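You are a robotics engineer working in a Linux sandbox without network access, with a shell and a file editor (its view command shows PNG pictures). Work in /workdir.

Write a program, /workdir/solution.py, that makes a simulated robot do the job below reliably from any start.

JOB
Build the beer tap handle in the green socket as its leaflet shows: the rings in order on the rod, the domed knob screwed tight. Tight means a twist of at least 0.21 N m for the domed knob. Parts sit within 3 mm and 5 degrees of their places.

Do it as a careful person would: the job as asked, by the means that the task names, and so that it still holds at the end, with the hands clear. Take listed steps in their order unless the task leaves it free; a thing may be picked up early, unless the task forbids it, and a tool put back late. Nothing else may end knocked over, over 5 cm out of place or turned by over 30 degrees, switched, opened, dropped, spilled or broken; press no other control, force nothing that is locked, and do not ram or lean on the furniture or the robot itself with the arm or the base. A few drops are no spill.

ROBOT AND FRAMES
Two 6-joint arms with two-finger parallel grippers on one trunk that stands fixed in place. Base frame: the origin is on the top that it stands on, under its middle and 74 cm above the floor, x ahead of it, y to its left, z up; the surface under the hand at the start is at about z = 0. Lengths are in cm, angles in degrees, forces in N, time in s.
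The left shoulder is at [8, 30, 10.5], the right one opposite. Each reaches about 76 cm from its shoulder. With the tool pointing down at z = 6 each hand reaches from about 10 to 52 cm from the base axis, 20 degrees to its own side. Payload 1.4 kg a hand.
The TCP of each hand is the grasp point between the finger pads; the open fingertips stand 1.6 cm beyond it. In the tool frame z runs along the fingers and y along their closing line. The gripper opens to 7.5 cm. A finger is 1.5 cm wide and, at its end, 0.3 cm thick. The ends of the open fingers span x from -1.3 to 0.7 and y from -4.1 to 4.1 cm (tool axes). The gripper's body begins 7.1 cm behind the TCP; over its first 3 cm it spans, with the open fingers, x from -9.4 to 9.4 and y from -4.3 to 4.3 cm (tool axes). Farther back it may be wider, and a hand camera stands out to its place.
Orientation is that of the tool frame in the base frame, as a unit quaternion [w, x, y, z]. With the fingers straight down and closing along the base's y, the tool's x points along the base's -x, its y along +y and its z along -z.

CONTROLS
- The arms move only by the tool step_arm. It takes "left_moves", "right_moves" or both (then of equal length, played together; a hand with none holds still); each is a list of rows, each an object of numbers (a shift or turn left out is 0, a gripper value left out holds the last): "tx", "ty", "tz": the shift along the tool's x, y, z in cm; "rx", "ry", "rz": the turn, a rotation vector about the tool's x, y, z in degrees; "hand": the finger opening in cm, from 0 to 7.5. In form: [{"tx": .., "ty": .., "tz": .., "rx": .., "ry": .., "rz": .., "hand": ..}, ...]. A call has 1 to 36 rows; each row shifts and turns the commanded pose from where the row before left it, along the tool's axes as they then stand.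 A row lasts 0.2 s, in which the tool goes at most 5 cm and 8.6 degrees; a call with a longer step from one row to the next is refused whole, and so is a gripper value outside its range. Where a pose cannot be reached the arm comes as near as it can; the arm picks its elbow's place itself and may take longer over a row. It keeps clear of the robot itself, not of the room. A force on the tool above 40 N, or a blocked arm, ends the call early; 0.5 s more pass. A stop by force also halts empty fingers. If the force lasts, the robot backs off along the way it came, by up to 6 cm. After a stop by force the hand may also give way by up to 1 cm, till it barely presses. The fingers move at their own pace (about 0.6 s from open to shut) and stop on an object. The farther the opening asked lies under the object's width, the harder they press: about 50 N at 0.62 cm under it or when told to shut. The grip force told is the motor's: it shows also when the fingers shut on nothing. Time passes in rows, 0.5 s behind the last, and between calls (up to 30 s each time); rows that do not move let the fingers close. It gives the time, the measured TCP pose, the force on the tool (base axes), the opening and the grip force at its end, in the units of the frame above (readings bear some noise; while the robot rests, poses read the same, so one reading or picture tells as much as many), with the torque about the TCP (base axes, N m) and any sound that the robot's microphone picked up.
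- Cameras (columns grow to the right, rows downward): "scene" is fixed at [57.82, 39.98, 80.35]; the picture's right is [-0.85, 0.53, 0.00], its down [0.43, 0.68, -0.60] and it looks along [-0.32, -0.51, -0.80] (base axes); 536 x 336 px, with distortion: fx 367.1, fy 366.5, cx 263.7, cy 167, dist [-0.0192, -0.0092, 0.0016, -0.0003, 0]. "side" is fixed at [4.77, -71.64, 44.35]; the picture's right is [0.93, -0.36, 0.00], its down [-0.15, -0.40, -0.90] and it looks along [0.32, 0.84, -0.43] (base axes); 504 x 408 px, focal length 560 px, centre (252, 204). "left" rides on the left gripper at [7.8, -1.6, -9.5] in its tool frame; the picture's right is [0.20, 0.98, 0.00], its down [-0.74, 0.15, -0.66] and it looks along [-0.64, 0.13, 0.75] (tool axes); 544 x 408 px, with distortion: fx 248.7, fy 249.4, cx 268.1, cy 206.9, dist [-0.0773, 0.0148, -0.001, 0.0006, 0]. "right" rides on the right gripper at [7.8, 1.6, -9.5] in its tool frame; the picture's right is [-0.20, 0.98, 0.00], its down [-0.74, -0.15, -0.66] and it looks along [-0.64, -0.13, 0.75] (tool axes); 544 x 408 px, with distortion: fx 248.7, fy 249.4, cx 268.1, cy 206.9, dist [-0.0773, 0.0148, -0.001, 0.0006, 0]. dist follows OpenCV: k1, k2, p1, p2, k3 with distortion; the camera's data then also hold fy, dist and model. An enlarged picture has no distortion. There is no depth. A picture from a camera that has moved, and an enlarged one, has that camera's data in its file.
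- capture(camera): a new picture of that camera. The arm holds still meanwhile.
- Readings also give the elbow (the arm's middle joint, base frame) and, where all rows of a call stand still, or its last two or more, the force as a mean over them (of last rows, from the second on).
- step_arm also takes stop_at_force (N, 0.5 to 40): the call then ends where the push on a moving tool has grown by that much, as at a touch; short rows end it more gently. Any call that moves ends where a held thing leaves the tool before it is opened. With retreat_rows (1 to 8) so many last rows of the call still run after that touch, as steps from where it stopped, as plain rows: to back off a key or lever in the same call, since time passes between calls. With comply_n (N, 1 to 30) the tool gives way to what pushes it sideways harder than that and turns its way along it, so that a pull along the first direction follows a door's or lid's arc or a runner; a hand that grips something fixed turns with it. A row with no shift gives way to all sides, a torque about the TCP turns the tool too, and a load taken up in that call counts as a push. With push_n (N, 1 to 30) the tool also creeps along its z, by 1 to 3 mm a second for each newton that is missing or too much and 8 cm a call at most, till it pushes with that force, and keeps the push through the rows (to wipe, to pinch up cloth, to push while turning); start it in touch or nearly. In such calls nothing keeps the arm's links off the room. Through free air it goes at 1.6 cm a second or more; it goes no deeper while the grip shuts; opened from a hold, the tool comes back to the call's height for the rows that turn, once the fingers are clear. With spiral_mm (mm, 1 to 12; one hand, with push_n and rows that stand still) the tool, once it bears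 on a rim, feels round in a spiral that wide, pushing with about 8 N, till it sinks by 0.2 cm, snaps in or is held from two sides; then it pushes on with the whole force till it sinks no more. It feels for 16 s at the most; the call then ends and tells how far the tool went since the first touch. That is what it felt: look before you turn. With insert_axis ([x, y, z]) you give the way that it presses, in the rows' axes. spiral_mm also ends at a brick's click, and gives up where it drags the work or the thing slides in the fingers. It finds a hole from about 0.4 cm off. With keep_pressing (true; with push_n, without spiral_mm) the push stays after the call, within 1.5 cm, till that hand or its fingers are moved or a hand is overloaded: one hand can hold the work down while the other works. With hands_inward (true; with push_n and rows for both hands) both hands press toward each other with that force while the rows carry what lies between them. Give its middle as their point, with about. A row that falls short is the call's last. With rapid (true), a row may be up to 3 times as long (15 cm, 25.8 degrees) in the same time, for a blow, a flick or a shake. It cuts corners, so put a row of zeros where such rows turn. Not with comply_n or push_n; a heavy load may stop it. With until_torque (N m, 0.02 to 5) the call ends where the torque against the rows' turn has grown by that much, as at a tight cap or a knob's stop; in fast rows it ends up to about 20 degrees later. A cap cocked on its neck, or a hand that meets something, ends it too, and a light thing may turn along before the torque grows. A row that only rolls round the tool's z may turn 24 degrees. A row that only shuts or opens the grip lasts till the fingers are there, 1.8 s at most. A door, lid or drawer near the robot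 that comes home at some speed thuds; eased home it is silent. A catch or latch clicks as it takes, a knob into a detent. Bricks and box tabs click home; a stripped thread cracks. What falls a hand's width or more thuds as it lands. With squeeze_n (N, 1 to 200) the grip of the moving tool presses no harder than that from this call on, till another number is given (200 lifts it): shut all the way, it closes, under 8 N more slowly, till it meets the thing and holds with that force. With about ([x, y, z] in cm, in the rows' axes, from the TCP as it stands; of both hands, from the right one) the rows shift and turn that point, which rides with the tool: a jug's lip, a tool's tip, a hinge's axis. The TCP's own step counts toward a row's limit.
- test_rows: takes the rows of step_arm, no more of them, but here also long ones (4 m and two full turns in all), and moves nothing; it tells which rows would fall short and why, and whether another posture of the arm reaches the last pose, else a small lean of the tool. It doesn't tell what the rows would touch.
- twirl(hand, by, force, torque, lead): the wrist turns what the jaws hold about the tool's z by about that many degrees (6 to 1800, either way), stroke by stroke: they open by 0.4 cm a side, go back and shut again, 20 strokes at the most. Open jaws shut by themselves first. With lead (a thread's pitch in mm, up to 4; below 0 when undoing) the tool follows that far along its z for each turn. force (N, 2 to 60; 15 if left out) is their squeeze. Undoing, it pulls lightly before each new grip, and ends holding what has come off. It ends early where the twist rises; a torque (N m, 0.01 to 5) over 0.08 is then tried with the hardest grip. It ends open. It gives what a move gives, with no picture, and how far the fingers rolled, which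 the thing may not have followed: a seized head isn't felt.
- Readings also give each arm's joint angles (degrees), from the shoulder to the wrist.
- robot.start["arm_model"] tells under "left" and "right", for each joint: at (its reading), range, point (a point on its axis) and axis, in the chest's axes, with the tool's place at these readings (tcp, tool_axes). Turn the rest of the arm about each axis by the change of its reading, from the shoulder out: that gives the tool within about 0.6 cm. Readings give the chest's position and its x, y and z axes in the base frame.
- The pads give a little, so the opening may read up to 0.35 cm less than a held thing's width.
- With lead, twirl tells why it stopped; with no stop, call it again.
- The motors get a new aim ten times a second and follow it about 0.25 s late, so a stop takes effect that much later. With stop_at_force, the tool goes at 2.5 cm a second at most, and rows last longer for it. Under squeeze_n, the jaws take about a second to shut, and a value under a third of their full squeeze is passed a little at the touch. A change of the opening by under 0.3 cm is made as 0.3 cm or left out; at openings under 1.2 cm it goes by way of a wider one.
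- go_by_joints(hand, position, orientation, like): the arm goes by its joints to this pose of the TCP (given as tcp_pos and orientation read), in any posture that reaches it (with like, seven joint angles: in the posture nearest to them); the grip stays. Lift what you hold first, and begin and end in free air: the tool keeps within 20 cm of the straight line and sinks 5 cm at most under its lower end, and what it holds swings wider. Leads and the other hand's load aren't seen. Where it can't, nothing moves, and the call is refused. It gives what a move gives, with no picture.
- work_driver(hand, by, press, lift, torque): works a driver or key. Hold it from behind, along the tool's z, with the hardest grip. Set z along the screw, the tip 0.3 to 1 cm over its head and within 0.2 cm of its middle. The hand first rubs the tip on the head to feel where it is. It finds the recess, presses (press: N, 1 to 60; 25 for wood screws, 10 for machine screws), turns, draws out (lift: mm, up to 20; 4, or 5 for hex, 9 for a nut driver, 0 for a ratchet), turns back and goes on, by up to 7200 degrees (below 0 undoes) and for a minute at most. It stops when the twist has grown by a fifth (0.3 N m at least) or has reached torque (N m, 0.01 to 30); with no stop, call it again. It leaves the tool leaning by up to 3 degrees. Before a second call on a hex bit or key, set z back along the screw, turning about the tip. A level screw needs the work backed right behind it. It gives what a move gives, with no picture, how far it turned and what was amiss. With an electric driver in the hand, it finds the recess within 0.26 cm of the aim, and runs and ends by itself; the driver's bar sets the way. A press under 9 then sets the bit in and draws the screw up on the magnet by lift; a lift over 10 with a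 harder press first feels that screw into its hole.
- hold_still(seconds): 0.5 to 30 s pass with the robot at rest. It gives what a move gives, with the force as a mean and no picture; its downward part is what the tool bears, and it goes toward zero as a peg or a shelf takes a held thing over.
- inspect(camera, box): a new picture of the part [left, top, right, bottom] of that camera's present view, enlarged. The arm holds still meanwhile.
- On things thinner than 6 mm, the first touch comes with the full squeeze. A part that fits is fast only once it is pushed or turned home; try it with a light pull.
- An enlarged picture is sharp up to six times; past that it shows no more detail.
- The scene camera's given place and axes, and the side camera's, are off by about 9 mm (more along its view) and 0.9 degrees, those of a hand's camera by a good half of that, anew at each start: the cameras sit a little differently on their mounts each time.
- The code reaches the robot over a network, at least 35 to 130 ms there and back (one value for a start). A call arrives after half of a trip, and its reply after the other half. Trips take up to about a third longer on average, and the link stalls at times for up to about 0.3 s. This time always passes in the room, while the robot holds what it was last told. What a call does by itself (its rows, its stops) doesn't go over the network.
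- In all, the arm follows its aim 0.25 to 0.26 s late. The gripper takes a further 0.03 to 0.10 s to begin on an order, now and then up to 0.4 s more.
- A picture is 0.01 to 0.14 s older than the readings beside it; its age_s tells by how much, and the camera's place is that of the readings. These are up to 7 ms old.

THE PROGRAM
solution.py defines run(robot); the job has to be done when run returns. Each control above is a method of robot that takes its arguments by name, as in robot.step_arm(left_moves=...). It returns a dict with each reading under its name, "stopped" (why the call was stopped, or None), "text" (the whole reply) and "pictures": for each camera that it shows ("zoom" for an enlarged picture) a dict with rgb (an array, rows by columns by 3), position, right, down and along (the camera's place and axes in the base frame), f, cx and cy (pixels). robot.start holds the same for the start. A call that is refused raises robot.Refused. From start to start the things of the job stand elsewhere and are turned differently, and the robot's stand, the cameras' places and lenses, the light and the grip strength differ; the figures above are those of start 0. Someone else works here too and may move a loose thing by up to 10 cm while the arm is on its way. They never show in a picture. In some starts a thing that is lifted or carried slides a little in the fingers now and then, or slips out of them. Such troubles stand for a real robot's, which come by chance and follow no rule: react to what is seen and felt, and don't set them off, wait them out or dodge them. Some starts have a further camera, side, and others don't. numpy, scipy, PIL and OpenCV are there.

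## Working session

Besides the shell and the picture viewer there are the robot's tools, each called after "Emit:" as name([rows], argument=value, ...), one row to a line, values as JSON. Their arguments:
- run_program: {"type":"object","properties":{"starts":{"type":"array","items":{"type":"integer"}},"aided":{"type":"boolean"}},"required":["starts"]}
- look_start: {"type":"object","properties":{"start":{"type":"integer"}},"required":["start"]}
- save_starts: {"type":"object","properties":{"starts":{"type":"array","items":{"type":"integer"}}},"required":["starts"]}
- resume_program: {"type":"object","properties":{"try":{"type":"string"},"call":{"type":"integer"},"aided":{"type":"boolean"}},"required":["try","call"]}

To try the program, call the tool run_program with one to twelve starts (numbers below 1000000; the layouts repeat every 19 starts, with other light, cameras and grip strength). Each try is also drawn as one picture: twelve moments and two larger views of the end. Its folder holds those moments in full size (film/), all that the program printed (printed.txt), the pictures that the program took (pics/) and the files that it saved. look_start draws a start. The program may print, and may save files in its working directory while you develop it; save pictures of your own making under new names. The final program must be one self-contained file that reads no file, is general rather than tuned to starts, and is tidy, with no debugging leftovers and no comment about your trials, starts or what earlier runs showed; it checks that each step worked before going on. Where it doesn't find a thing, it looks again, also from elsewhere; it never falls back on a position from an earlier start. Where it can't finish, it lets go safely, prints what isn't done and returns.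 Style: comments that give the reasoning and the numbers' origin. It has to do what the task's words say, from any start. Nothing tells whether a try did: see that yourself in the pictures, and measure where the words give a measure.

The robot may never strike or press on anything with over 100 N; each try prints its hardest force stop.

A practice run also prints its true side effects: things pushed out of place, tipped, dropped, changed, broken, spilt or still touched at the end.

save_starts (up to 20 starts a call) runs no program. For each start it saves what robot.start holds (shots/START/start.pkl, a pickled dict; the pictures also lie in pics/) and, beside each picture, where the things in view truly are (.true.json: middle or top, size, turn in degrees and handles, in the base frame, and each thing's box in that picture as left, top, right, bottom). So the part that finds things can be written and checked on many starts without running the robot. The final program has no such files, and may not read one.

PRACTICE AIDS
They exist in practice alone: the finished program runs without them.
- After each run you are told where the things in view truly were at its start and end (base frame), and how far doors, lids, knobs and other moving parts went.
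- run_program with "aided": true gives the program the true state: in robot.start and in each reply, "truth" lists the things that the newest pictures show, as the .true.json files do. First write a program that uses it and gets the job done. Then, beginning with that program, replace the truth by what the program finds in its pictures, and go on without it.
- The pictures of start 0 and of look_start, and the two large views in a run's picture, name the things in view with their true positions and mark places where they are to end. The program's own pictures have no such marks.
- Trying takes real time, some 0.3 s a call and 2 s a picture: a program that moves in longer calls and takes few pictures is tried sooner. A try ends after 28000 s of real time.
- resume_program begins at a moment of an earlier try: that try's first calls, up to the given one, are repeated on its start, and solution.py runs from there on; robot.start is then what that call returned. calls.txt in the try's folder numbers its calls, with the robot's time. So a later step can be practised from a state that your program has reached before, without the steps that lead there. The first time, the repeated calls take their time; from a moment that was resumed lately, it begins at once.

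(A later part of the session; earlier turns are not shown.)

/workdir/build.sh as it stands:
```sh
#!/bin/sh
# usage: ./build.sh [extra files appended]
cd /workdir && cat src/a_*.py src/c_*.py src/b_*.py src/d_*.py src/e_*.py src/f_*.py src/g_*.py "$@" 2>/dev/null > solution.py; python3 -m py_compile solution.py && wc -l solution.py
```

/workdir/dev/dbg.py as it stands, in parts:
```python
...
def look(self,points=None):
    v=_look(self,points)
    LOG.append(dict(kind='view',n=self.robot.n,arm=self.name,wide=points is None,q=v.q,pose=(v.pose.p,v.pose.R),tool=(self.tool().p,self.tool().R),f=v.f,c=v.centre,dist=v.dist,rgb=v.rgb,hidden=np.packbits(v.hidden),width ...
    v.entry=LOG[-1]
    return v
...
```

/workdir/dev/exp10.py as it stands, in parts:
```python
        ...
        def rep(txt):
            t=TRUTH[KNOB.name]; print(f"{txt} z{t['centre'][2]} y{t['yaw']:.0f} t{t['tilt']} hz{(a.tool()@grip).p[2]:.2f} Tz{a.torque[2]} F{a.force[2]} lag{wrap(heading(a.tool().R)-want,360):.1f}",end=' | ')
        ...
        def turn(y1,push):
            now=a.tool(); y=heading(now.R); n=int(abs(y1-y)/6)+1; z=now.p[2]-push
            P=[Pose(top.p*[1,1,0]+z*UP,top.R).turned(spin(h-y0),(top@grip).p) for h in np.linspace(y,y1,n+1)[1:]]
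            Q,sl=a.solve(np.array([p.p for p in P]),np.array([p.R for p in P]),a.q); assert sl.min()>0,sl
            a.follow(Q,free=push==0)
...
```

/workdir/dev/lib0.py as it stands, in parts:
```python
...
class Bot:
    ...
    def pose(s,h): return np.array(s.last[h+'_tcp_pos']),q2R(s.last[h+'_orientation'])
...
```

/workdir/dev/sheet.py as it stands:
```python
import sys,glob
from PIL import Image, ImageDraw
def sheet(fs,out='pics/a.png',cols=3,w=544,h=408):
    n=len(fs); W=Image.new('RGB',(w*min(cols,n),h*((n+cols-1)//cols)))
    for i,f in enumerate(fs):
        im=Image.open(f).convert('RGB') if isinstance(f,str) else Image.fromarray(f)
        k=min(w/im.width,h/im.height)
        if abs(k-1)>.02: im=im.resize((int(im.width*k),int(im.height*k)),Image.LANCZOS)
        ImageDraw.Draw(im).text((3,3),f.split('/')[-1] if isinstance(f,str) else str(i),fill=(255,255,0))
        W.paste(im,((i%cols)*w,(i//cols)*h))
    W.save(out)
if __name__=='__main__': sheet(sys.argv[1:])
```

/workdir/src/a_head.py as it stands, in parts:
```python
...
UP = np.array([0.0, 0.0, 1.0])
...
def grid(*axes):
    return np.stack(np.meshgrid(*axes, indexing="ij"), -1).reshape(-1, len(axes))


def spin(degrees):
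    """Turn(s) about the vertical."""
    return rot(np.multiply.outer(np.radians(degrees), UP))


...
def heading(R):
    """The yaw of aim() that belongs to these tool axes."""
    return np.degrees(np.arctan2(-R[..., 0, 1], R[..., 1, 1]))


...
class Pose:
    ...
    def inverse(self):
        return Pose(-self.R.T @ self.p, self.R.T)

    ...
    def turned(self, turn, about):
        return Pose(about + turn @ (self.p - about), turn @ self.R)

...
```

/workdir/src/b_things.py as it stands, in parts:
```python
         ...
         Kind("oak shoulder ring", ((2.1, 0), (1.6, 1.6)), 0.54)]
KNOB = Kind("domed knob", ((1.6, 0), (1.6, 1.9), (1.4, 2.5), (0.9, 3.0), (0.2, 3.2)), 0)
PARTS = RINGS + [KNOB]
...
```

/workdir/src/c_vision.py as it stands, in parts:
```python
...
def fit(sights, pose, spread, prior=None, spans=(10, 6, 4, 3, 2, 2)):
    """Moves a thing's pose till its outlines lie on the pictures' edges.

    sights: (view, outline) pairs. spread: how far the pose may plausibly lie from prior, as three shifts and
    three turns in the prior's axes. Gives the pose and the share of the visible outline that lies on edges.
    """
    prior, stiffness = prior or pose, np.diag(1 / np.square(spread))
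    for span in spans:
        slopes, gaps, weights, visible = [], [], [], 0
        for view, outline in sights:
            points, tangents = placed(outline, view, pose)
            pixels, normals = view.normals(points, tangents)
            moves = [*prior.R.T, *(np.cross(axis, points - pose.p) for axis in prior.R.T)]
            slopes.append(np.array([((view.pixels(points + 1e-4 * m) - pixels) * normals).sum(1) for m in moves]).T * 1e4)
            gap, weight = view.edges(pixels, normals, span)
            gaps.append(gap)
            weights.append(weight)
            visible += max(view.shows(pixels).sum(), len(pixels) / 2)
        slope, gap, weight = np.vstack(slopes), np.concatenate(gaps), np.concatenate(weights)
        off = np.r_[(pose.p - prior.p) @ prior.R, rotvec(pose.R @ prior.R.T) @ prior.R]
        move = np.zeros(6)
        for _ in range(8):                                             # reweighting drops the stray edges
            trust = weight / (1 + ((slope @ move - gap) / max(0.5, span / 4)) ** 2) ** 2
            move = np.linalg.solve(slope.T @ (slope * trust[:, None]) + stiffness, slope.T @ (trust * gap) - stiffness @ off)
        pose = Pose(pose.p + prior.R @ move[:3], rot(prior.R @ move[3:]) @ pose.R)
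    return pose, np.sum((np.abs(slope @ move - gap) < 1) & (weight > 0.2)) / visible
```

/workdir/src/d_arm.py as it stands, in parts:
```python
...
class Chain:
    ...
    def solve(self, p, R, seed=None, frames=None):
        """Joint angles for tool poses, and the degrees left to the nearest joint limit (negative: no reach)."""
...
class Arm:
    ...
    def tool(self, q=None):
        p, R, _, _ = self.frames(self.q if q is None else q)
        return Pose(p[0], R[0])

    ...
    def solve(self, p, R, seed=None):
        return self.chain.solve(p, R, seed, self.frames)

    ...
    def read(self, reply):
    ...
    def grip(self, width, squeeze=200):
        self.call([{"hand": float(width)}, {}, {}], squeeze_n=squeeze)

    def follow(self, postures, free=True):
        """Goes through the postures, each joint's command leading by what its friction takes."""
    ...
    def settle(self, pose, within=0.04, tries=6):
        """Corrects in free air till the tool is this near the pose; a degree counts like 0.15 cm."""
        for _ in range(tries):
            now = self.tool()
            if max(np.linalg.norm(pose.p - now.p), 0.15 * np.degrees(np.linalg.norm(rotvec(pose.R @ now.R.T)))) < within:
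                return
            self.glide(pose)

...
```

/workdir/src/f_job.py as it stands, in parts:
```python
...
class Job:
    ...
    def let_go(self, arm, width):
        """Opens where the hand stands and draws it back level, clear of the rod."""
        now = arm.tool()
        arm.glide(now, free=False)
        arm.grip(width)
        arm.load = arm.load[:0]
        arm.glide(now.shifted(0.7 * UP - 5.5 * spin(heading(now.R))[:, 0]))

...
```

```bash
cd /workdir && cat src/e_room.py src/f_job.py
```

```text
# ---------------------------------------------------------------- the room

class TopView:
    """A picture redrawn as a map of a level plane, with its colours measured against the bare table's."""
    CELL = 0.25
    XS, YS = np.arange(4, 66, CELL), np.arange(-56, 56, CELL)

    def __init__(self, view, z):
        self.points = grid(self.XS, self.YS, [z]).reshape(len(self.XS), len(self.YS), 3)
        pixels = view.pixels(self.points)
        self.range = np.linalg.norm(self.points - view.pose.p, axis=2)
        self.shown = view.shows(pixels)
        self.colour = view.sample(pixels) - table_colour(view)

    def blobs(self, mask, least, most):
        """The points of each patch of mask whose area lies between least and most."""
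        labels, count = ndimage.label(ndimage.binary_opening(mask & self.shown))
        areas = np.bincount(labels.ravel()) * self.CELL ** 2
        return [self.points[labels == i] for i in range(1, count + 1) if least < areas[i] < most]


def table_colour(view):
    """The log colour of the table: the commonest one in the upper part of a whole hand picture."""
    colours = view.log[:view.size[1] // 2:6, ::6][view.hidden[:view.size[1] // 2:6, ::6] == 0]
    middle = np.median(colours, 0)
    for _ in range(5):
        middle = np.average(colours, 0, np.exp(-np.square((colours - middle) / 0.25).sum(1)) + 1e-9)
    return middle


def greenness(colour):
    return colour[..., 1] - (colour[..., 0] + colour[..., 2]) / 2


def warmth(colour):
    return colour[..., 0] - colour[..., 2]


class Room:
    """What the arms have to keep clear of: upright posts for known things, a distance map for all others."""
    CORNER, SHAPE = np.array([4.0, -60.0, 0.5]), (64, 120, 28)       # of the map, in cells of 1 cm

    def __init__(self, arms):
        self.posts = {"column": (0, 0, 6, 60)}                        # name: x, y, radius, height
        self.posts.update({arm.name + " base": (*arm.chain.points[0, :2], 6, 14) for arm in arms})
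        self.map = None

    def distance(self, points, skip=()):
        x, y, z = np.moveaxis(points, -1, 0)
        if self.map is None:             # nothing is known yet: keep above the rod, the tallest thing of the kit
            least = z - 17.5
        else:
            cells = np.moveaxis(points - self.CORNER, -1, 0)
            least = ndimage.map_coordinates(self.map, cells, order=1, mode="nearest")
        if "table" not in skip:
            least = np.minimum(least, z)
        for name, (px, py, radius, height) in self.posts.items():
            if name not in skip:
                aside, above = np.hypot(x - px, y - py) - radius, z - height
                outside = np.hypot(np.maximum(aside, 0), np.maximum(above, 0))
                least = np.minimum(least, outside + np.minimum(np.maximum(aside, above), 0))
        return least


# ---------------------------------------------------------------- the job

class Job:
    def __init__(self, robot):
        self.robot = robot
        self.right, self.left = self.arms = [Arm(robot, "right"), Arm(robot, "left")]
        self.room = Room(self.arms)
        self.random = np.random.default_rng(0)
        self.socket = None               # pose of the socket's foot on the table
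        self.things = {}                 # kind: pose on the table
        self.stack_top = ROD_SEAT + FERRULE_TOP
        self.wide = []                   # (arm, whole picture) taken so far

    # -- getting ready

    def rise(self, arm):
        """The hand may start astride the rod: it goes straight up, leaning outward as the wrist needs up there."""
        arm.glide(Pose(arm.tool().p + 8.8 * UP, aim(0, 22)))

    def park(self, arm):
        goal = arm.solve(arm.chain.points[0] * [1, 1, 0] + [17, 7 * arm.side, 22], aim(15 * arm.side, 25))[0][0]
        if not arm.travel(goal, self.room):
            raise Trouble(f"no way to park the {arm.name} arm")

    def look_round(self, arm):
        view = arm.look()
        self.wide.append((arm, view))
        return view

    def viewpoints(self, arm, points, heights, count=600):
        """Free postures with the TCP at these heights from which the points are in sight, and their distances."""
        target, base, mount = points.mean(0), arm.chain.points[0], arm.true_mount()
        bearing = np.degrees(np.arctan2(*(target - base)[1::-1]))
        R = aim(bearing + self.random.uniform(-75, 75, count), self.random.uniform(6, 32, count))
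        arm.lens.pose = mount
        rays = np.einsum("nij,nj->ni", R, arm.lens.rays(self.random.uniform([110, 30], [430, 170], (count, 2))))
        offset = R @ mount.p
        distance = (self.random.uniform(*heights, count) + offset[:, 2] - target[2]) / np.maximum(-rays[:, 2], 0.05)
        p = target - rays * distance[:, None] - offset
        arm.lens.hidden = arm.hand_mask(arm.lens)
        good = arm.lens.shows(arm.lens.pixels((points - p[:, None]) @ R)).all(1) & (distance > 8) & (distance < 60)
        q, slack = arm.solve(p[good], R[good])
        free = (slack > 6) & (arm.clearance(q, self.room) > 2.2)
        return q[free], distance[good][free]

    def sight_socket(self, arm, guess, reach):
        """Enlarges the socket and gives its pose as this arm sees it, or None."""
        view = arm.look(guess(grid([-1, 1], [-1, 1], [0]) * (4 + reach / 2) + UP))
        along = unit(guess.p - view.pose.p)
        poses = [Pose(guess.p + k * reach * along, spin(a * reach) @ guess.R) for k in (-0.5, 0, 0.5) for a in (-1.2, 0, 1.2)]
        pose, _ = match(view, socket_outline, poses, reach)
        pose, share = fit([(view, socket_outline)], pose, [1, 1, 1, 0.1, 0.1, 0.1], spans=(12, 10, 8, 6, 4, 3, 2, 2))
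        return (pose, view) if share > 0.65 else (None, view)

    def find_socket(self):
        """Looks across the table for a green patch of the plate's size, and checks its outline from close by."""
        for arm, yaw in itertools.product(self.arms, (45, 15, 70)):
            base = arm.chain.points[0] * [1, 1, 0]
            if not arm.travel(arm.solve(base + [19, -5 * arm.side, 22], aim(-yaw * arm.side, 22))[0][0], self.room):
                continue
            top = TopView(self.look_round(arm), PLATE_TOP)
            boxes = [cv2.minAreaRect(np.float32(blob[:, :2])) for blob in top.blobs(greenness(top.colour) > 0.1, 25, 130)]
            for (x, y), (a, b), angle in sorted(boxes, key=lambda box: np.abs(np.sort(box[1]) - 2 * PLATE_HALF).sum())[:3]:
                pose, _ = self.sight_socket(arm, Pose(np.array([x, y, 0]), spin(wrap(angle + 90 * (a > b), 180))), 2.5)
                if pose is not None:
                    self.socket = Pose(pose.p * [1, 1, 0], spin(np.degrees(rotvec(pose.R)[2])))
                    self.room.posts.update(plate=(*pose.p[:2], 5.4, 1.1), boss=(*pose.p[:2], 2.0, SOCKET_TOP))
                    return
            self.park(arm)
        raise Trouble("the green socket was not found")

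    def calibrate(self, arm, heights, count):
        """Sights the socket, which is screwed down, from postures as unlike each other as can be."""
        corners = self.socket(grid([-4, 4], [-5, 5], [0, 2]))
        q, distance = self.viewpoints(arm, corners, heights)
        q = list(q[distance < distance.min(initial=99) + 14])
        chosen = [s[0] for s in arm.sightings]
        for _ in range(min(count, len(q))):
            gaps = [min([np.linalg.norm(a - b) for b in chosen], default=-np.linalg.norm(a - arm.q)) for a in q]
            chosen.append(q.pop(int(np.argmax(gaps))))
        chosen = chosen[len(arm.sightings):]
        while chosen:
            goal = chosen.pop(int(np.argmin([np.linalg.norm(a - arm.q) for a in chosen])))
            if arm.travel(goal, self.room):
                pose, view = self.sight_socket(arm, self.socket, 4.0 if len(arm.sightings) < 2 else 2.0)
                if pose is not None:
                    arm.sightings.append((view.q, self.socket @ pose.inverse() @ view.pose, self.socket(1.5 * UP)))
                    arm.calibrate()
                if self.room.map is None:
                    self.look_round(arm)
                if arm.tcp_in_camera is None:
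                    arm.sight_fingers()

    def lookout(self, arm, wanted):
        """Takes a picture from the high posture that shows most of the wanted weight of the table's cells."""
        count, base = 300, arm.chain.points[0] * [1, 1, 0]
        bearing, reach = self.random.uniform(-75, 25, count) * arm.side, self.random.uniform(15, 34, count)
        p = base + reach[:, None] * spin(bearing)[:, :, 0] + self.random.uniform(21, 23, (count, 1)) * UP
        R = aim(bearing + self.random.uniform(-80, 80, count), self.random.uniform(10, 30, count))
        q, slack = arm.solve(p, R)
        good = np.nonzero((slack > 4) & (arm.clearance(q, self.room) > 1.5))[0]
        arm.lens.pose = mount = arm.true_mount()
        arm.lens.hidden = arm.hand_mask(arm.lens)
        local = (CELLS - p[good, None]) @ R[good]
        gain = (arm.lens.shows(arm.lens.pixels(local), 25) & (np.linalg.norm(local - mount.p, axis=2) < 44)) @ wanted
        return gain.max(), q[good[gain.argmax()]]

    # -- picking up

    def best_heading(self, arm, poses, width, skip, headings=None):
        """The heading about their common vertical at which the tool takes all poses most freely.

        poses(heading) gives the poses. Returns the heading and its merit, which is negative if none will do.
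        """
        bearing = np.degrees(np.arctan2(*(poses(0)[0].p - arm.chain.points[0])[1::-1]))
        headings = bearing + np.arange(-100, 101, 5) if headings is None else np.array(headings)
        tried = [pose for h in headings for pose in poses(h)]
        q, slack = arm.solve(np.array([t.p for t in tried]), np.array([t.R for t in tried]))
        slack = slack.reshape(len(headings), -1).min(1)
        room = arm.clearance(q, self.room, width, skip).reshape(len(headings), -1).min(1)
        merit = np.minimum(room, 2.5) + np.minimum(slack, 20) / 20 + 1 - np.abs(wrap(headings - bearing, 360)) / 120
        merit[(room < 0.3) | (slack < 3)] = -1
        return headings[merit.argmax()], merit.max()

    def go(self, arm, pose, skip=()):
        q, slack = arm.solve(pose.p, pose.R)
        if slack[0] < 0 or not arm.travel(q[0], self.room, skip):
            raise Trouble(f"the {arm.name} arm finds no free way")

    def note(self, kind, pose):
        self.things[kind] = pose
        self.room.posts[kind.name] = (*pose.p[:2], kind.radius, kind.height)

    def forget(self, kind):
        self.things.pop(kind, None)
        self.room.posts.pop(kind.name, None)

    def locate(self, arm, kind, guess, reach=1.5):
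        """Enlarges a part that should stand near guess. Gives its pose, or None."""
        view = arm.look(guess(kind.box(reach + 0.3)))
        pose, _ = match(view, kind.outline, [guess], reach)
        prior = Pose(view.on_level(view.pixels(pose(UP)), 1.0)[0] - UP, EYE)
        pose, share = fit([(view, kind.outline)], prior, [0.5, 0.5, 0.06, 0.003, 0.003, 0.001])
        self.trace("locate", kind.name, view, kind.outline, pose, share)
        return pose if share > 0.62 else None

    def grasp_plan(self, arm, kind, foot):
        def poses(yaw):
            return [hold(foot + (GRASP_HEIGHT + rise) * UP, yaw) for rise in (0.5, HOVER)]
        return self.best_heading(arm, poses, 2 * kind.radius + 1.6, [kind.name, "table"])

    def sink(self, arm, top, depth, step, give=0.5):
        """Lowers the tool from the pose top in steps, till it lags by give. Returns how far it has sunk."""
        for asked in np.linspace(0, depth, int(depth / step) + 2)[1:]:
            arm.glide(top.shifted(-asked * UP), 0.6, free=False)
            sunk = top.p[2] - arm.tool().p[2]
            if asked - sunk > give:
                break
        return sunk

    def pick(self, arm, kind):
        """Takes a part off the table and measures how it sits in the fingers."""
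        for _ in range(3):
            foot = self.things[kind].p
            yaw, merit = self.grasp_plan(arm, kind, foot)
            if merit < 0:
                raise Trouble(f"no free grasp on the {kind.name}")
            arm.grip(2 * kind.radius + 1.6)
            self.go(arm, hold(foot + (GRASP_HEIGHT + HOVER) * UP, yaw))
            pose = self.locate(arm, kind, self.things[kind])
            if pose is None:
                self.forget(kind)
                raise Trouble(f"the {kind.name} is not where it was")
            self.note(kind, pose)
            if np.linalg.norm(pose.p - foot) < 0.8:
                break
        # A ring that narrows upward is only held by friction on its slope, and only safely by its lowest rim:
        # the fingertips rest on the table, square to its middle, and squeeze gently so as not to pop it out.
        tapers = kind.bore and kind.wall[-1][0] < kind.wall[0][0]
        above = hold(pose.p + (GRASP_HEIGHT + 0.4) * UP, yaw, 0.0 if tapers else 0.45)
        arm.glide(above, 1.0)
        arm.settle(above, 0.07, 4)
        self.sink(arm, above, 1.5 if tapers else 0.4, 0.3, 0.3)
        grip = arm.tool().inverse() @ Pose(pose.p, spin(yaw))
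        arm.grip(0, 12 if tapers else 40)
        self.forget(kind)
        arm.load = grip(kind.corners(8))
        arm.glide(above.shifted(HOVER * UP), 1.0)
        return self.in_hand(arm, kind, grip)

    def in_hand(self, arm, kind, grip, view=None):
        """The pose in the tool's axes of the held part, which was last known to be grip."""
        view = view or arm.look((arm.tool() @ grip)(kind.box(0.8)))
        view.hidden[:] = 0
        expected = arm.tool() @ grip
        pose, _ = match(view, kind.outline, [expected], 1.0)
        pose, share = fit([(view, kind.outline)], pose, [0.2, 0.1, 0.1, 0.02, 0.06, 0.001], expected)
        self.trace("in hand", kind.name, view, kind.outline, pose, share)
        if share < 0.5 or arm.width < 1.4 * kind.radius:
            raise Trouble(f"the {kind.name} is not seen in the fingers")
        grip = arm.tool().inverse() @ pose
        arm.load = grip(kind.corners(8))
        return grip

    # -- the rings

    def stack_heading(self, grip):
        def poses(yaw):
            return [Pose(self.socket.p + z * UP, spin(yaw)) @ grip.inverse() for z in (TIP_HEIGHT + 2.2, 8.5)]
        return self.best_heading(self.right, poses, 5.8, ["rod", "stack"])[0]

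    def over_tip(self, kind, grip):
        """Brings the held part just over the rod's tip, both measured in one picture. Gives grip and the tool's pose."""
        arm, yaw = self.right, self.stack_heading(grip)
        tip = Pose(self.socket.p + TIP_HEIGHT * UP, spin(yaw))
        self.go(arm, tip.shifted(2.2 * UP) @ grip.inverse())       # from 2 cm up, the part does not hide the tip
        view = arm.look(np.vstack([(arm.tool() @ grip)(kind.box(0.4)), tip(grid([-1, 1], [-1, 1], [-3]))]))
        grip = self.in_hand(arm, kind, grip, view)
        outline = lambda eye: tip_outline(eye, min(4.0, TIP_HEIGHT - self.stack_top - 0.3))
        seen, share = fit([(view, outline)], tip, [0.1, 0.15, 0.03, 0.005, 0.005, 0.001], spans=(8, 6, 4, 3, 2, 2))
        self.trace("tip", kind.name, view, outline, seen, share)
        top = Pose((seen if share > 0.5 else tip).p + 0.4 * UP, tip.R) @ grip.inverse()
        arm.glide(top, 0.6)
        arm.settle(top)
        return grip, top

    def thread(self, kind, grip):
        arm = self.right
        grip, top = self.over_tip(kind, grip)
        if self.sink(arm, top, 2.4, 0.4) < 1.8:
            arm.shake()
            if top.p[2] - arm.tool().p[2] < 1.0:
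                raise Trouble(f"the {kind.name} does not go onto the rod")
        # Down to its seat, or till the rod's tip nears the palm (7.8 cm up); from there it slides.
        rest = min(TIP_HEIGHT + 0.4 - self.stack_top, top.p[2] - (TIP_HEIGHT - 6.9)) - 2.4
        self.sink(arm, top.shifted(-2.4 * UP), max(rest, 0), 1.2, 0.8)
        self.let_go(arm, 2 * kind.radius + 1.5)
        self.stack_top += kind.height
        self.room.posts["stack"] = (*self.socket.p[:2], 2.1, self.stack_top)

    def let_go(self, arm, width):
        """Opens where the hand stands and draws it back level, clear of the rod."""
        now = arm.tool()
        arm.glide(now, free=False)
        arm.grip(width)
        arm.load = arm.load[:0]
        arm.glide(now.shifted(0.7 * UP - 5.5 * spin(heading(now.R))[:, 0]))

    def trace(self, *args):
        pass


TILT, GRASP_HEIGHT, HOVER = 25, 1.9, 4.0


def hold(axis_point, yaw, behind=0.45):
    """The tool's pose for holding an upright thing; the pads' middle lies a little beyond the TCP."""
    return Pose(axis_point - behind * spin(yaw)[:, 0], aim(yaw, TILT))


CELLS = grid(np.arange(9, 55, 2.0), np.arange(-46, 40, 2.0), [1.0])
```

```bash
cd /workdir && cat dev/dbg.py dev/pre.py dev/exp10.py dev/load.py dev/exp5.py
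```

```text
# ======================= development only
import pickle, time
np.set_printoptions(precision=2,suppress=True,linewidth=170)
LOG=[]; TRUTH={}; NOTE=['']
def _truth(r):
    for t in r.get('truth') or []:
        if t['name'] not in('leaflet','pale slat'): TRUTH[t['name']]=t
class Spy:
    def __init__(s,robot): s._r=robot; s.start=robot.start; s.Refused=robot.Refused; s.n=0; s.t=0; _truth(robot.start)
    def __getattr__(s,name):
        f=getattr(s._r,name)
        def g(**k):
            r=f(**k); s.n+=1; _truth(r); s.t=r.get('time',s.t); return r
        return g
_look=Arm.look
def look(self,points=None):
    v=_look(self,points)
    LOG.append(dict(kind='view',n=self.robot.n,arm=self.name,wide=points is None,q=v.q,pose=(v.pose.p,v.pose.R),tool=(self.tool().p,self.tool().R),f=v.f,c=v.centre,dist=v.dist,rgb=v.rgb,hidden=np.packbits(v.hidden),width=self.width,truth=dict(TRUTH),note=NOTE[0]))
    v.entry=LOG[-1]
    return v
Arm.look=look
def dump(job):
    S=None if job.socket is None else (job.socket.p,job.socket.R)
    pickle.dump(dict(log=LOG,socket=S,start={k:v for k,v in job.robot.start.items()},arms={a.name:dict(errors=a.errors,tcp=a.tcp_in_camera,sightings=[(q,p.p,p.R,m) for q,p,m in a.sightings]) for a in job.arms}),open('log.pkl','wb'))
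def trace(self,what,name,view,outline,pose,share):
    view.entry.setdefault('fits',[]).append((what,name,placed(outline,view,pose)[0],(pose.p,pose.R),share)); view.entry['note']=what+' '+name
    txt=f'[{self.robot.n}] {what} {name[:5]} {share:.2f} lean {pose.lean():.1f}'
    if hasattr(self,'W') and name in TRUTH and what!='tip':
        t=TRUTH[name]; txt+=' err %s t%d'%(pose(UP*t['size'][2]/2)-self.W(t['centre']),t['tilt'])
    else: txt+=' at %s'%(pose.p-self.socket.p)
    print(txt)
Job.trace=trace
_sink=Job.sink
def sink(self,arm,top,depth,step,give=.5):
    r=_sink(self,arm,top,depth,step,give); print(f'   sink {r:.2f} of {depth:.2f} F{arm.force}'); return r
Job.sink=sink
def truth_room(job):
    off=job.socket.p-(np.round((np.array(TRUTH['core rod']['centre'])-[3,3,0])/5)*5+[3-5.5,3+12,0])*[1,1,0]
    S0=job.socket.p-off
    job.W=Pose(job.socket.p,job.socket.R)@Pose(-S0,EYE)
    for n,t in TRUTH.items():
        if t['size'][0]<6: job.room.posts[n]=(*job.W(t['centre'])[:2],t['size'][0]/2,t['foot_top_z'][1])
    job.room.posts['holder']=(*job.W(S0+[5.5,-12,0])[:2],3.6,2.3)
    g=grid(*[np.arange(n) for n in Room.SHAPE])+Room.CORNER
    job.room.map=((S0[0]+14-g[:,0])*.87+g[:,2]*.5).reshape(Room.SHAPE)
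def tp(job,name):
    t=TRUTH[name]; return job.W([*t['centre'][:2],t['foot_top_z'][0]])
def tell(job,name):
    t=TRUTH[name]; return f"{name} {job.W(t['centre'])-job.socket.p} yaw {t['yaw']} tilt {t['tilt']}"
def prepare(job):
    for a in job.arms: job.rise(a)
    job.park(job.left); job.find_socket(); job.calibrate(job.right,(21.5,23),5)
    truth_room(job); job.calibrate(job.right,(4,14),5)
def say(a,pose,txt=''):
    t=a.tool(); print(f'[{a.robot.n}] {txt} miss',t.p-pose.p,np.degrees(rotvec(t.R@pose.R.T)),'F',a.force,'w',a.width)
def quick_rod(job):
    a=job.right
    foot=tp(job,'core rod'); at=foot+10.6*UP
    yaw,m=job.best_heading(a,lambda h:[hold(at,h),hold(at,h,4.5)],4,['core rod'])
    job.go(a,hold(at,yaw,5)); a.grip(4); a.glide(hold(at,yaw)); a.settle(hold(at,yaw),.1); a.grip(0)
    a.glide(hold(at+4*UP,yaw),.7); T=hold(job.socket.p+14.2*UP,yaw-20); a.glide(T); a.settle(T)
    for z in np.arange(13.4,10.3,-.3):
        T=hold(job.socket.p+z*UP,yaw-20); a.glide(T,free=z>13)
        if a.tool().p[2]-T.p[2]>.3: break
    a.grip(4); a.glide(hold(job.socket.p+12*UP,yaw-20,6)); a.look(); print(tell(job,'core rod'))
    del job.room.posts['core rod']; job.room.posts['rod']=(*job.socket.p[:2],.6,17.4)
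def quick_pick(job,k,z=1.9):
    a=job.right; at=tp(job,k.name)*[1,1,0]+z*UP; w=2*k.radius+1.8
    yaw,m=job.best_heading(a,lambda h:[hold(at+.7*UP,h),hold(at+4*UP,h)],w,[k.name]); print('---',k.name,'yaw',yaw,m)
    a.grip(w); job.go(a,hold(at+4*UP,yaw)); a.settle(hold(at+4*UP,yaw),.1); NOTE[0]='hover '+k.name
    a.look(at*[1,1,0]+grid([-3,3],[-3,3],[0,3])); at2=tp(job,k.name)*[1,1,0]+z*UP
    if np.linalg.norm(at2-at)>.5: print('MOVED',at2-at); job.room.posts[k.name]=(*at2[:2],k.radius,k.height); return quick_pick(job,k,z)
    a.glide(hold(at+.6*UP,yaw),1); a.glide(hold(at,yaw)); a.settle(hold(at,yaw),.07,3); say(a,hold(at,yaw),'at grasp')
    a.grip(0); a.glide(hold(at+4*UP,yaw),1); NOTE[0]='held '+k.name; del job.room.posts[k.name]
    a.look(at+2*UP+grid([-2.5,2.5],[-2.5,2.5],[0,3])); print('w',a.width,tell(job,k.name),'hand',a.tool()([0,0,0])+.45*spin(yaw)[:,0]-job.socket.p)
    a.load=hold(z*UP,0).inverse()(k.corners(8))
def run(robot):
    job=Job(Spy(robot)); a=job.right
    try:
        prepare(job); quick_rod(job); S=job.socket.p
        for k in PARTS:
            for i in range(3):
                job.note(k,Pose(tp(job,k.name)*[1,1,0],EYE))
                try: grip=job.pick(a,k); break
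                except Trouble as e: print(e); a.look()
            if k is not KNOB: job.thread(k,grip)
        grip,top=job.over_tip(KNOB,grip); job.sink(a,top,2.4,.3); NOTE[0]='knob'
        def rep(txt):
            t=TRUTH[KNOB.name]; print(f"{txt} z{t['centre'][2]} y{t['yaw']:.0f} t{t['tilt']} hz{(a.tool()@grip).p[2]:.2f} Tz{a.torque[2]} F{a.force[2]} lag{wrap(heading(a.tool().R)-want,360):.1f}",end=' | ')
        y0=heading(top.R); want=y0; a.look(S+grid([-3,3],[-3,3],[14,21])); rep('set')
        def turn(y1,push):
            now=a.tool(); y=heading(now.R); n=int(abs(y1-y)/6)+1; z=now.p[2]-push
            P=[Pose(top.p*[1,1,0]+z*UP,top.R).turned(spin(h-y0),(top@grip).p) for h in np.linspace(y,y1,n+1)[1:]]
            Q,sl=a.solve(np.array([p.p for p in P]),np.array([p.R for p in P]),a.q); assert sl.min()>0,sl
            a.follow(Q,free=push==0)
        for s in range(40):
            want=y0-45; turn(want,.35); a.look(S+grid([-3,3],[-3,3],[14,21])); rep(s)
            if s%3==2: print()
            z=TRUTH[KNOB.name]['foot_top_z'][0]
            a.grip(4.6); T=Pose((top@grip).p*[1,1,0]+z*UP,spin(want))@grip.inverse(); a.glide(T); turn(y0+45,0)
            a.settle(Pose((top@grip).p*[1,1,0]+z*UP,spin(y0+45))@grip.inverse(),.08,2); a.grip(0,12)
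            if s>2 and abs(wrap(TRUTH[KNOB.name]['yaw']-last,360))<20: break
            last=TRUTH[KNOB.name]['yaw']
        job.let_go(a,4.6); a.look()
    finally:
        dump(job); print('cpu',time.process_time())
import glob,pickle,sys,time
sys.path.insert(0,'/workdir/dev')
from sheet import sheet
for f in sorted(glob.glob('/workdir/src/[ac]_*.py'))+sorted(glob.glob('/workdir/src/[bdefg]_*.py')): exec(compile(open(f).read(),f,'exec'))
np.set_printoptions(precision=2,suppress=True,linewidth=170)
def mkview(e):
    v=View(dict(rgb=e['rgb'],position=e['pose'][0],right=e['pose'][1][:,0],down=e['pose'][1][:,1],along=e['pose'][1][:,2],f=e['f'][0],fy=e['f'][1],cx=e['c'][0]+.5,cy=e['c'][1]+.5,dist=e['dist']))
    v.hidden=np.unpackbits(e['hidden'])[:v.hidden.size].reshape(v.hidden.shape); v.q=e['q']; v.e=e; return v
def load(run):
    D=pickle.load(open(glob.glob(f'/workdir/runs/{run}/log.pkl')[0],'rb'))
    D['views']=[mkview(e) for e in D['log'] if e['kind']=='view']; D['S']=Pose(*D['socket']) if D['socket'] else None
    return D
def draw(v,P,im=None,col=(0,255,255)):
    im=v.rgb.copy() if im is None else im
    for u in v.pixels(P):
        if 0<=u[0]<im.shape[1]-1 and 0<=u[1]<im.shape[0]-1: im[int(round(u[1])),int(round(u[0]))]=col
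    return im
def pfit(curves,x0,sig,spans=(10,8,6,4,3,2,2)):
    x=np.array(x0,float); xp=x.copy(); sig=np.array(sig,float)
    pix=lambda x:np.vstack([v.pixels(r[:,:3]) for v,r in curves(x)])
    for span in spans:
        N=[];G=[];W=[]
        for v,r in curves(x):
            uv,n=v.normals(r[:,:3],r[:,3:]); g,w=v.edges(uv,n,span); N.append(n);G.append(g);W.append(w)
        N=np.vstack(N);G=np.concatenate(G);W=np.concatenate(W); u0=pix(x)
        J=np.array([((pix(x+np.eye(len(x))[i]*1e-5)-u0)*N).sum(1)/1e-5 for i in range(len(x))]).T; d=np.zeros(len(x))
        for it in range(8):
            w=W/(1+((J@d-G)/max(.5,span/4))**2)**2; H=J.T@(J*w[:,None])+np.diag(1/sig**2); d=np.linalg.solve(H,J.T@(w*G)-(x-xp)/sig**2)
        x=x+d
    return x,np.mean((np.abs(J@d-G)<1)&(W>.2)),np.sqrt(np.diag(np.linalg.inv(H)))
def world(D):
    rod=[t for t in D['start']['truth'] if t['name']=='core rod'][0]
    S0=(np.round((np.array(rod['centre'])-[3,3,0])/5)*5+[3-5.5,3+12,0])*[1,1,0]
    return D['S']@Pose(-S0,EYE)
def run(robot):
    job=Job(Spy(robot))
    try:
        for a in job.arms: job.rise(a)
        job.park(job.left)
        job.find_socket(); print('socket',job.socket.p,np.degrees(rotvec(job.socket.R)),'true',np.array(TRUTH['core rod']['centre'])+[-5.5,12,0])
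        job.calibrate(job.right,(21.5,23),5); job.park(job.right)
        job.calibrate(job.left,(21.5,23),4); job.park(job.left)
        print([len(a.sightings) for a in job.arms],[a.tcp_in_camera for a in job.arms])
        for k in range(6):
            for a,v in job.wide: v.pose=a.camera(v.q)
            seen=sum(v.shows(v.pixels(CELLS),25)&(np.linalg.norm(CELLS-v.pose.p,axis=1)<44) for a,v in job.wide)
            w=.2**seen*np.exp(-np.linalg.norm(CELLS-job.socket.p,axis=1)/25)
            o=[job.lookout(a,w) for a in job.arms]; i=int(o[1][0]>o[0][0]); a=job.arms[i]
            job.park(job.arms[1-i]); ok=a.travel(o[i][1],job.room); job.look_round(a)
            print(a.name,ok,round(o[i][0],1),(seen==0).mean().round(2),end='; ')
        for a,v in job.wide: v.pose=a.camera(v.q); v.entry['pose']=(v.pose.p,v.pose.R)
    finally:
        dump(job); print('cpu',time.process_time())
```

```bash
cd /workdir && python3 - <<'E'
import re
p='src/b_things.py'; s=open(p).read()
s=s.replace("((1.6, 0), (1.6, 1.9), (1.4, 2.5), (0.9, 3.0), (0.2, 3.2))","((1.6, 0), (1.6, 1.6), (1.48, 2.21), (1.13, 2.73), (0.61, 3.08), (0.01, 3.2))")
open(p,'w').write(s)
p='src/c_vision.py'; s=open(p).read()
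s=s.replace("""    return pose, np.sum((np.abs(slope @ move - gap) < 1) & (weight > 0.2)) / visible""","""    near = max(1.0, 0.035 * view.f[0] / np.linalg.norm(pose.p - view.pose.p))     # a pixel, or 0.35 mm
    return pose, np.sum((np.abs(slope @ move - gap) < near) & (weight > 0.2)) / visible""")
open(p,'w').write(s)
E
./build.sh dev/dbg.py dev/pre.py dev/exp10.py
```

```text
1067 solution.py
```

Emit:
run_program(starts=[7], aided=true)

```text
start 7: the program ran to its end; ended at 692 s after 499 calls; force stops 0; side effects: none; picture: runs/016_start7/film.png
truly, at the start (base frame, cm): core rod middle [33.0, -27.0, 8.6], turned -70.0 degrees; brown foot ring middle [37.2, -20.9, 1.1], turned -54.0 degrees; pale ring middle [15.4, -16.3, 0.8], turned -11.0 degrees; red cone ring middle [26.8, -1.0, 1.2], turned -152.0 degrees; black ring middle [36.6, -13.7, 0.8], turned 67.0 degrees; label barrel middle [29.3, -37.4, 1.5], turned -164.0 degrees; oak shoulder ring middle [16.6, -9.4, 0.8], turned 98.0 degrees; domed knob middle [24.8, 11.5, 1.6], turned -158.0 degrees; wide green sleeve middle [31.5, 19.0, 3.8], turned 90.0 degrees; black thumb nut middle [27.5, 41.0, 12.5], turned -90.0 degrees; leaflet middle [51.9, 41.0, 13.3], turned -90.0 degrees; clamp washer middle [27.5, 41.0, 10.7], turned 90.0 degrees; red sleeve middle [24.5, 28.0, 3.8], turned 90.0 degrees; worn sleeve middle [27.5, 41.0, 6.2], turned 90.0 degrees; leaflet middle [52.4, -16.0, 13.3], turned -88.0 degrees; pale slat middle [11.9, -50.6, 2.3], turned 0.0 degrees
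truly, at the end (base frame, cm): core rod middle [27.5, -15.0, 9.2], turned -93.0 degrees; brown foot ring middle [27.5, -15.0, 5.1], turned -58.0 degrees; pale ring middle [27.5, -15.0, 7.0], turned -83.0 degrees; red cone ring middle [27.5, -15.0, 9.0], turned -178.0 degrees; black ring middle [27.5, -15.0, 10.9], turned 116.0 degrees; label barrel middle [27.5, -15.0, 13.2], turned -98.0 degrees; oak shoulder ring middle [27.5, -15.0, 15.5], turned 108.0 degrees; domed knob middle [27.5, -15.0, 17.9], turned 172.0 degrees; black thumb nut middle [27.5, 41.0, 12.5], turned -90.0 degrees; clamp washer middle [27.5, 41.0, 10.7], turned 90.0 degrees; worn sleeve middle [27.5, 41.0, 6.2], turned 90.0 degrees; red sleeve middle [24.5, 28.0, 3.8], turned 90.0 degrees; wide green sleeve middle [31.5, 19.0, 3.8], turned 90.0 degrees; leaflet middle [52.4, -16.0, 13.3], turned -88.0 degrees; leaflet middle [51.9, 41.0, 13.3], turned -90.0 degrees; pale slat middle [11.9, -50.6, 2.3], turned 0.0 degrees

[198] locate label 0.83 lean 0.1 err [-0.02  0.04  0.02] t0
   sink 0.40 of 0.40 F[-0.3 -0.1  0.4]
[208] in hand label 0.85 lean 1.0 err [0.   0.02 0.03] t0
[210] in hand label 0.74 lean 0.2 err [-0.06  0.12  0.03] t1
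[210] tip label 0.88 lean 0.1 at [-0.04  0.1  17.4 ]
   sink 1.67 of 2.40 F[1.5 1.3 4.2]
   sink -0.69 of 3.70 F[-0.6 -0.4 10.7]
[231] locate oak s 0.80 lean 0.0 err [-0.14 -0.12 -0.1 ] t0
   sink 0.72 of 1.50 F[-1.8 -3.6  9.5]
the right arm stopped short: stopped in row 4 (right hand): the held thing left the tool; the commanded pose is now the measured one
[247] locate oak s 0.82 lean 0.0 err [-0.17 -0.1  -0.09] t0
   sink 0.70 of 1.50 F[-0.6  1.1  6.8]
[258] in hand oak s 0.79 lean 2.9 err [-0.06 -0.12 -0.13] t3
[260] in hand oak s 0.80 lean 0.3 err [-0.06  0.13 -0.05] t1
[260] tip oak s 0.86 lean 0.1 at [-0.03  0.09 17.4 ]
   sink 2.30 of 2.40 F[2.2 0.6 1.8]
   sink 0.65 of 0.70 F[1.6 1.  1.6]
[277] locate domed 0.95 lean 0.0 err [-0.06  0.2  -0.05] t0
   sink 0.30 of 0.40 F[1.8 3.  0. ]
[287] in hand domed 0.83 lean 0.4 err [-0.    0.    0.01] t0
[289] in hand domed 0.78 lean 0.6 err [0.02 0.08 0.01] t0
[289] tip domed 0.80 lean 0.0 at [ 0.    0.02 17.4 ]
   sink 0.75 of 2.40 F[1.1 0.9 5.4]
set z18.6 y174 t0 hz17.01 Tz-0.03 F5.4 lag0.1 | 0 z18.6 y129 t0 hz17.03 Tz0.04 F-0.8 lag0.4 | 1 z18.6 y41 t1 hz16.94 Tz0.07 F0.3 lag0.5 | 2 z18.6 y-49 t0 hz16.85 Tz0.11 F-0.5 lag0.8 | 
3 z18.5 y-138 t0 hz16.78 Tz0.01 F-0.1 lag0.4 | 4 z18.5 y132 t0 hz16.83 Tz0.04 F-0.6 lag0.7 | 5 z18.5 y43 t0 hz16.81 Tz0.13 F0.3 lag0.8 | 
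6 z18.4 y-47 t0 hz16.93 Tz0.05 F-0.4 lag0.6 | 7 z18.4 y-137 t0 hz16.71 Tz0.09 F-0.1 lag0.5 | 8 z18.4 y134 t0 hz16.77 Tz0.1 F0.0 lag0.5 | 
9 z18.3 y44 t0 hz16.70 Tz0.1 F-0.1 lag0.4 | 10 z18.3 y-46 t0 hz16.61 Tz0.1 F-0.5 lag0.6 | 11 z18.3 y-136 t0 hz16.72 Tz0.09 F0.2 lag0.6 | 
12 z18.2 y134 t0 hz16.64 Tz0.09 F0.2 lag0.7 | 13 z18.2 y45 t0 hz16.56 Tz0.08 F-0.5 lag0.6 | 14 z18.2 y-45 t1 hz16.62 Tz0.04 F-0.2 lag0.7 | 
15 z18.2 y-135 t0 hz16.64 Tz0.06 F-0.1 lag0.8 | 16 z18.1 y135 t1 hz16.34 Tz0.09 F0.3 lag0.4 | 17 z18.1 y46 t1 hz16.43 Tz0.1 F-0.4 lag0.4 | 
18 z18.1 y-44 t0 hz16.50 Tz0.07 F0.2 lag0.5 | 19 z18.0 y-134 t1 hz16.35 Tz0.09 F1.6 lag0.7 | 20 z18.0 y136 t0 hz16.28 Tz0.12 F-0.1 lag0.6 | 
21 z18.0 y46 t1 hz16.36 Tz0.1 F-0.9 lag0.3 | 22 z17.9 y-43 t1 hz16.16 Tz0.07 F-0.2 lag0.6 | 23 z17.9 y-133 t1 hz16.20 Tz0.12 F-0.1 lag0.7 | 
24 z17.9 y175 t0 hz16.15 Tz0.24 F0.8 lag0.7 | 25 z17.9 y172 t0 hz16.20 Tz0.23 F-0.6 lag0.9 | cpu 6.118417101
```

```bash
cd /workdir
python3 - <<'E'
s=open('/workdir/dev/exp10.py').read()
s=s.replace("rep(s)\n            if s%3==2: print()","")
s=s.replace("        job.let_go(a,4.6); a.look()","""        for sq in (20,30,200,200):
            z=TRUTH[KNOB.name]['foot_top_z'][0]; print('\\nsqueeze',sq)
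            a.grip(4.6); turn(y0+30,0); a.settle(Pose((top@grip).p*[1,1,0]+z*UP,spin(y0+30))@grip.inverse(),.08,2); a.grip(0,sq); print('ff',a.reply['right_finger_force'])
            now=a.tool(); ax=(now@grip).p
            for d in range(4,41,4):
                P=now.turned(spin(-d),ax); Q,_=a.solve(P.p,P.R,a.q); a.follow(Q,free=False); txt=a.reply['text']; a.look(S+grid([-3,3],[-3,3],[14,21]))
                t=TRUTH[KNOB.name]; print(f"{d}: h{heading(a.tool().R)-heading(now.R):.1f} k{t['yaw']:.0f} T{a.torque[2]}",'SOUND'*('sound' in txt.lower() or 'crack' in txt),end=' | ')
            print(); print(txt[-200:] if 'crack' in txt else '')
        job.let_go(a,4.6); a.look()""")
open('/workdir/dev/exp11.py','w').write(s)
E
./build.sh dev/dbg.py dev/pre.py dev/exp11.py
```

```text
1074 solution.py
```

Emit:
run_program(starts=[7], aided=true)

```text
start 7: the program ran to its end; ended at 730 s after 568 calls; force stops 0; side effects: none; picture: runs/017_start7/film.png
truly, at the start (base frame, cm): core rod middle [33.0, -27.0, 8.6], turned -70.0 degrees; brown foot ring middle [37.2, -20.9, 1.1], turned -54.0 degrees; pale ring middle [15.4, -16.3, 0.8], turned -11.0 degrees; red cone ring middle [26.8, -1.0, 1.2], turned -152.0 degrees; black ring middle [36.6, -13.7, 0.8], turned 67.0 degrees; label barrel middle [29.3, -37.4, 1.5], turned -164.0 degrees; oak shoulder ring middle [16.6, -9.4, 0.8], turned 98.0 degrees; domed knob middle [24.8, 11.5, 1.6], turned -158.0 degrees; wide green sleeve middle [31.5, 19.0, 3.8], turned 90.0 degrees; black thumb nut middle [27.5, 41.0, 12.5], turned -90.0 degrees; leaflet middle [51.9, 41.0, 13.3], turned -90.0 degrees; clamp washer middle [27.5, 41.0, 10.7], turned 90.0 degrees; red sleeve middle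 [24.5, 28.0, 3.8], turned 90.0 degrees; worn sleeve middle [27.5, 41.0, 6.2], turned 90.0 degrees; leaflet middle [52.4, -16.0, 13.3], turned -88.0 degrees; pale slat middle [11.9, -50.6, 2.3], turned 0.0 degrees
truly, at the end (base frame, cm): core rod middle [27.5, -15.0, 9.2], turned -93.0 degrees; brown foot ring middle [27.5, -15.0, 5.1], turned -69.0 degrees; pale ring middle [27.5, -15.0, 7.0], turned -84.0 degrees; red cone ring middle [27.4, -15.0, 9.0], turned -173.0 degrees; black ring middle [27.5, -15.0, 10.9], turned 117.0 degrees; label barrel middle [27.5, -15.0, 13.2], turned -101.0 degrees; oak shoulder ring middle [27.5, -15.0, 15.5], turned 66.0 degrees; domed knob middle [27.5, -15.0, 17.9], turned 154.0 degrees; black thumb nut middle [27.5, 41.0, 12.5], turned -90.0 degrees; clamp washer middle [27.5, 41.0, 10.7], turned 90.0 degrees; worn sleeve middle [27.5, 41.0, 6.2], turned 90.0 degrees; red sleeve middle [24.5, 28.0, 3.8], turned 90.0 degrees; wide green sleeve middle [31.5, 19.0, 3.8], turned 90.0 degrees; leaflet middle [52.4, -16.0, 13.3], turned -88.0 degrees; leaflet middle [51.9, 41.0, 13.3], turned -90.0 degrees; pale slat middle [11.9, -50.6, 2.3], turned 0.0 degrees
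 6.66 of 6.62 F[0.5 0.5 0.6]
[163] locate black 0.90 lean 0.1 err [ 0.05  0.12 -0.01] t0
   sink 0.44 of 0.40 F[1.1 2.1 1.1]
[170] in hand black 0.78 lean 0.7 err [ 0.09 -0.03  0.03] t0
[172] in hand black 0.88 lean 0.2 err [-0.03  0.1  -0.03] t1
[172] tip black 0.97 lean 0.1 at [ 0.01  0.1  17.4 ]
   sink 2.26 of 2.40 F[1.5 0.4 2.5]
   sink 5.07 of 5.20 F[2.  0.9 2.4]
[196] locate label 0.84 lean 0.1 err [-0.02  0.04  0.03] t0
   sink 0.45 of 0.40 F[-1.9  1.4  0.6]
[204] in hand label 0.83 lean 0.7 err [-0.01  0.09 -0.02] t0
[206] in hand label 0.79 lean 0.6 err [-0.05  0.04  0.02] t1
[206] tip label 0.94 lean 0.1 at [-0.    0.11 17.4 ]
   sink 2.40 of 2.40 F[1.5 0.3 1.4]
   sink 3.63 of 3.70 F[ 0.5 -0.6  0.9]
[226] locate oak s 0.82 lean 0.0 err [-0.11 -0.1  -0.08] t0
   sink 0.74 of 1.50 F[-1.9 -3.2  9. ]
[235] in hand oak s 0.76 lean 0.4 err [ 0.01 -0.12 -0.1 ] t0
[237] in hand oak s 0.81 lean 0.5 err [-0.04  0.   -0.01] t1
[237] tip oak s 0.89 lean 0.1 at [ 0.02  0.05 17.4 ]
   sink 2.36 of 2.40 F[1.6 0.9 2.3]
   sink 0.66 of 0.70 F[3.  1.6 2.9]
[257] locate domed 0.97 lean 0.0 err [-0.03  0.2  -0.03] t0
   sink 0.35 of 0.40 F[0.9 0.2 1.4]
[267] in hand domed 0.81 lean 0.2 err [0.01 0.1  0.1 ] t1
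[269] in hand domed 0.78 lean 0.9 err [-0.02 -0.04  0.06] t1
[269] tip domed 0.81 lean 0.0 at [ 0.05  0.01 17.41]
   sink 0.72 of 2.40 F[0.4 0.1 5.6]
set z18.6 y174 t0 hz17.04 Tz0.02 F5.6 lag0.1 | 
squeeze 20
ff 17.6
4: h-2.7 k174 T0.28  | 8: h-6.2 k172 T0.26  | 12: h-10.4 k172 T0.31  | 16: h-14.4 k172 T0.31  | 20: h-18.2 k172 T0.29  | 24: h-22.6 k172 T0.24  | 28: h-27.2 k172 T0.2  | 32: h-30.9 k172 T0.19  | 36: h-34.6 k172 T0.28  | 40: h-38.0 k171 T0.35  | 


squeeze 30
ff 29.5
4: h-2.6 k171 T0.26  | 8: h-5.9 k169 T0.35  | 12: h-9.3 k167 T0.44  | 16: h-13.3 k165 T0.43  | 20: h-17.8 k165 T0.36  | 24: h-21.4 k165 T0.44  | 28: h-25.7 k165 T0.35  | 32: h-30.2 k165 T0.28  | 36: h-34.6 k165 T0.19  | 40: h-38.3 k165 T0.29  | 


squeeze 200
ff 60.1
4: h-2.1 k165 T0.27  | 8: h-6.0 k165 T0.27  | 12: h-9.2 k164 T0.42  | 16: h-12.5 k162 T0.5  | 20: h-16.5 k160 T0.58  | 24: h-20.1 k158 T0.63  | 28: h-23.9 k155 T0.73  | 32: h-27.4 k153 T0.74  | 36: h-31.4 k153 T0.65  | 40: h-35.9 k153 T0.62  | 


squeeze 200
ff 59.7
4: h-1.4 k153 T0.5  | 8: h-4.0 k153 T0.6  | 12: h-8.6 k153 T0.52  | 16: h-13.7 k153 T0.35  | 20: h-17.8 k153 T0.33  | 24: h-21.1 k153 T0.51  | 28: h-24.4 k153 T0.55  | 32: h-27.6 k152 T0.67  | 36: h-31.6 k152 T0.67  | 40: h-35.6 k152 T0.63  | 

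cpu 8.07787648
```

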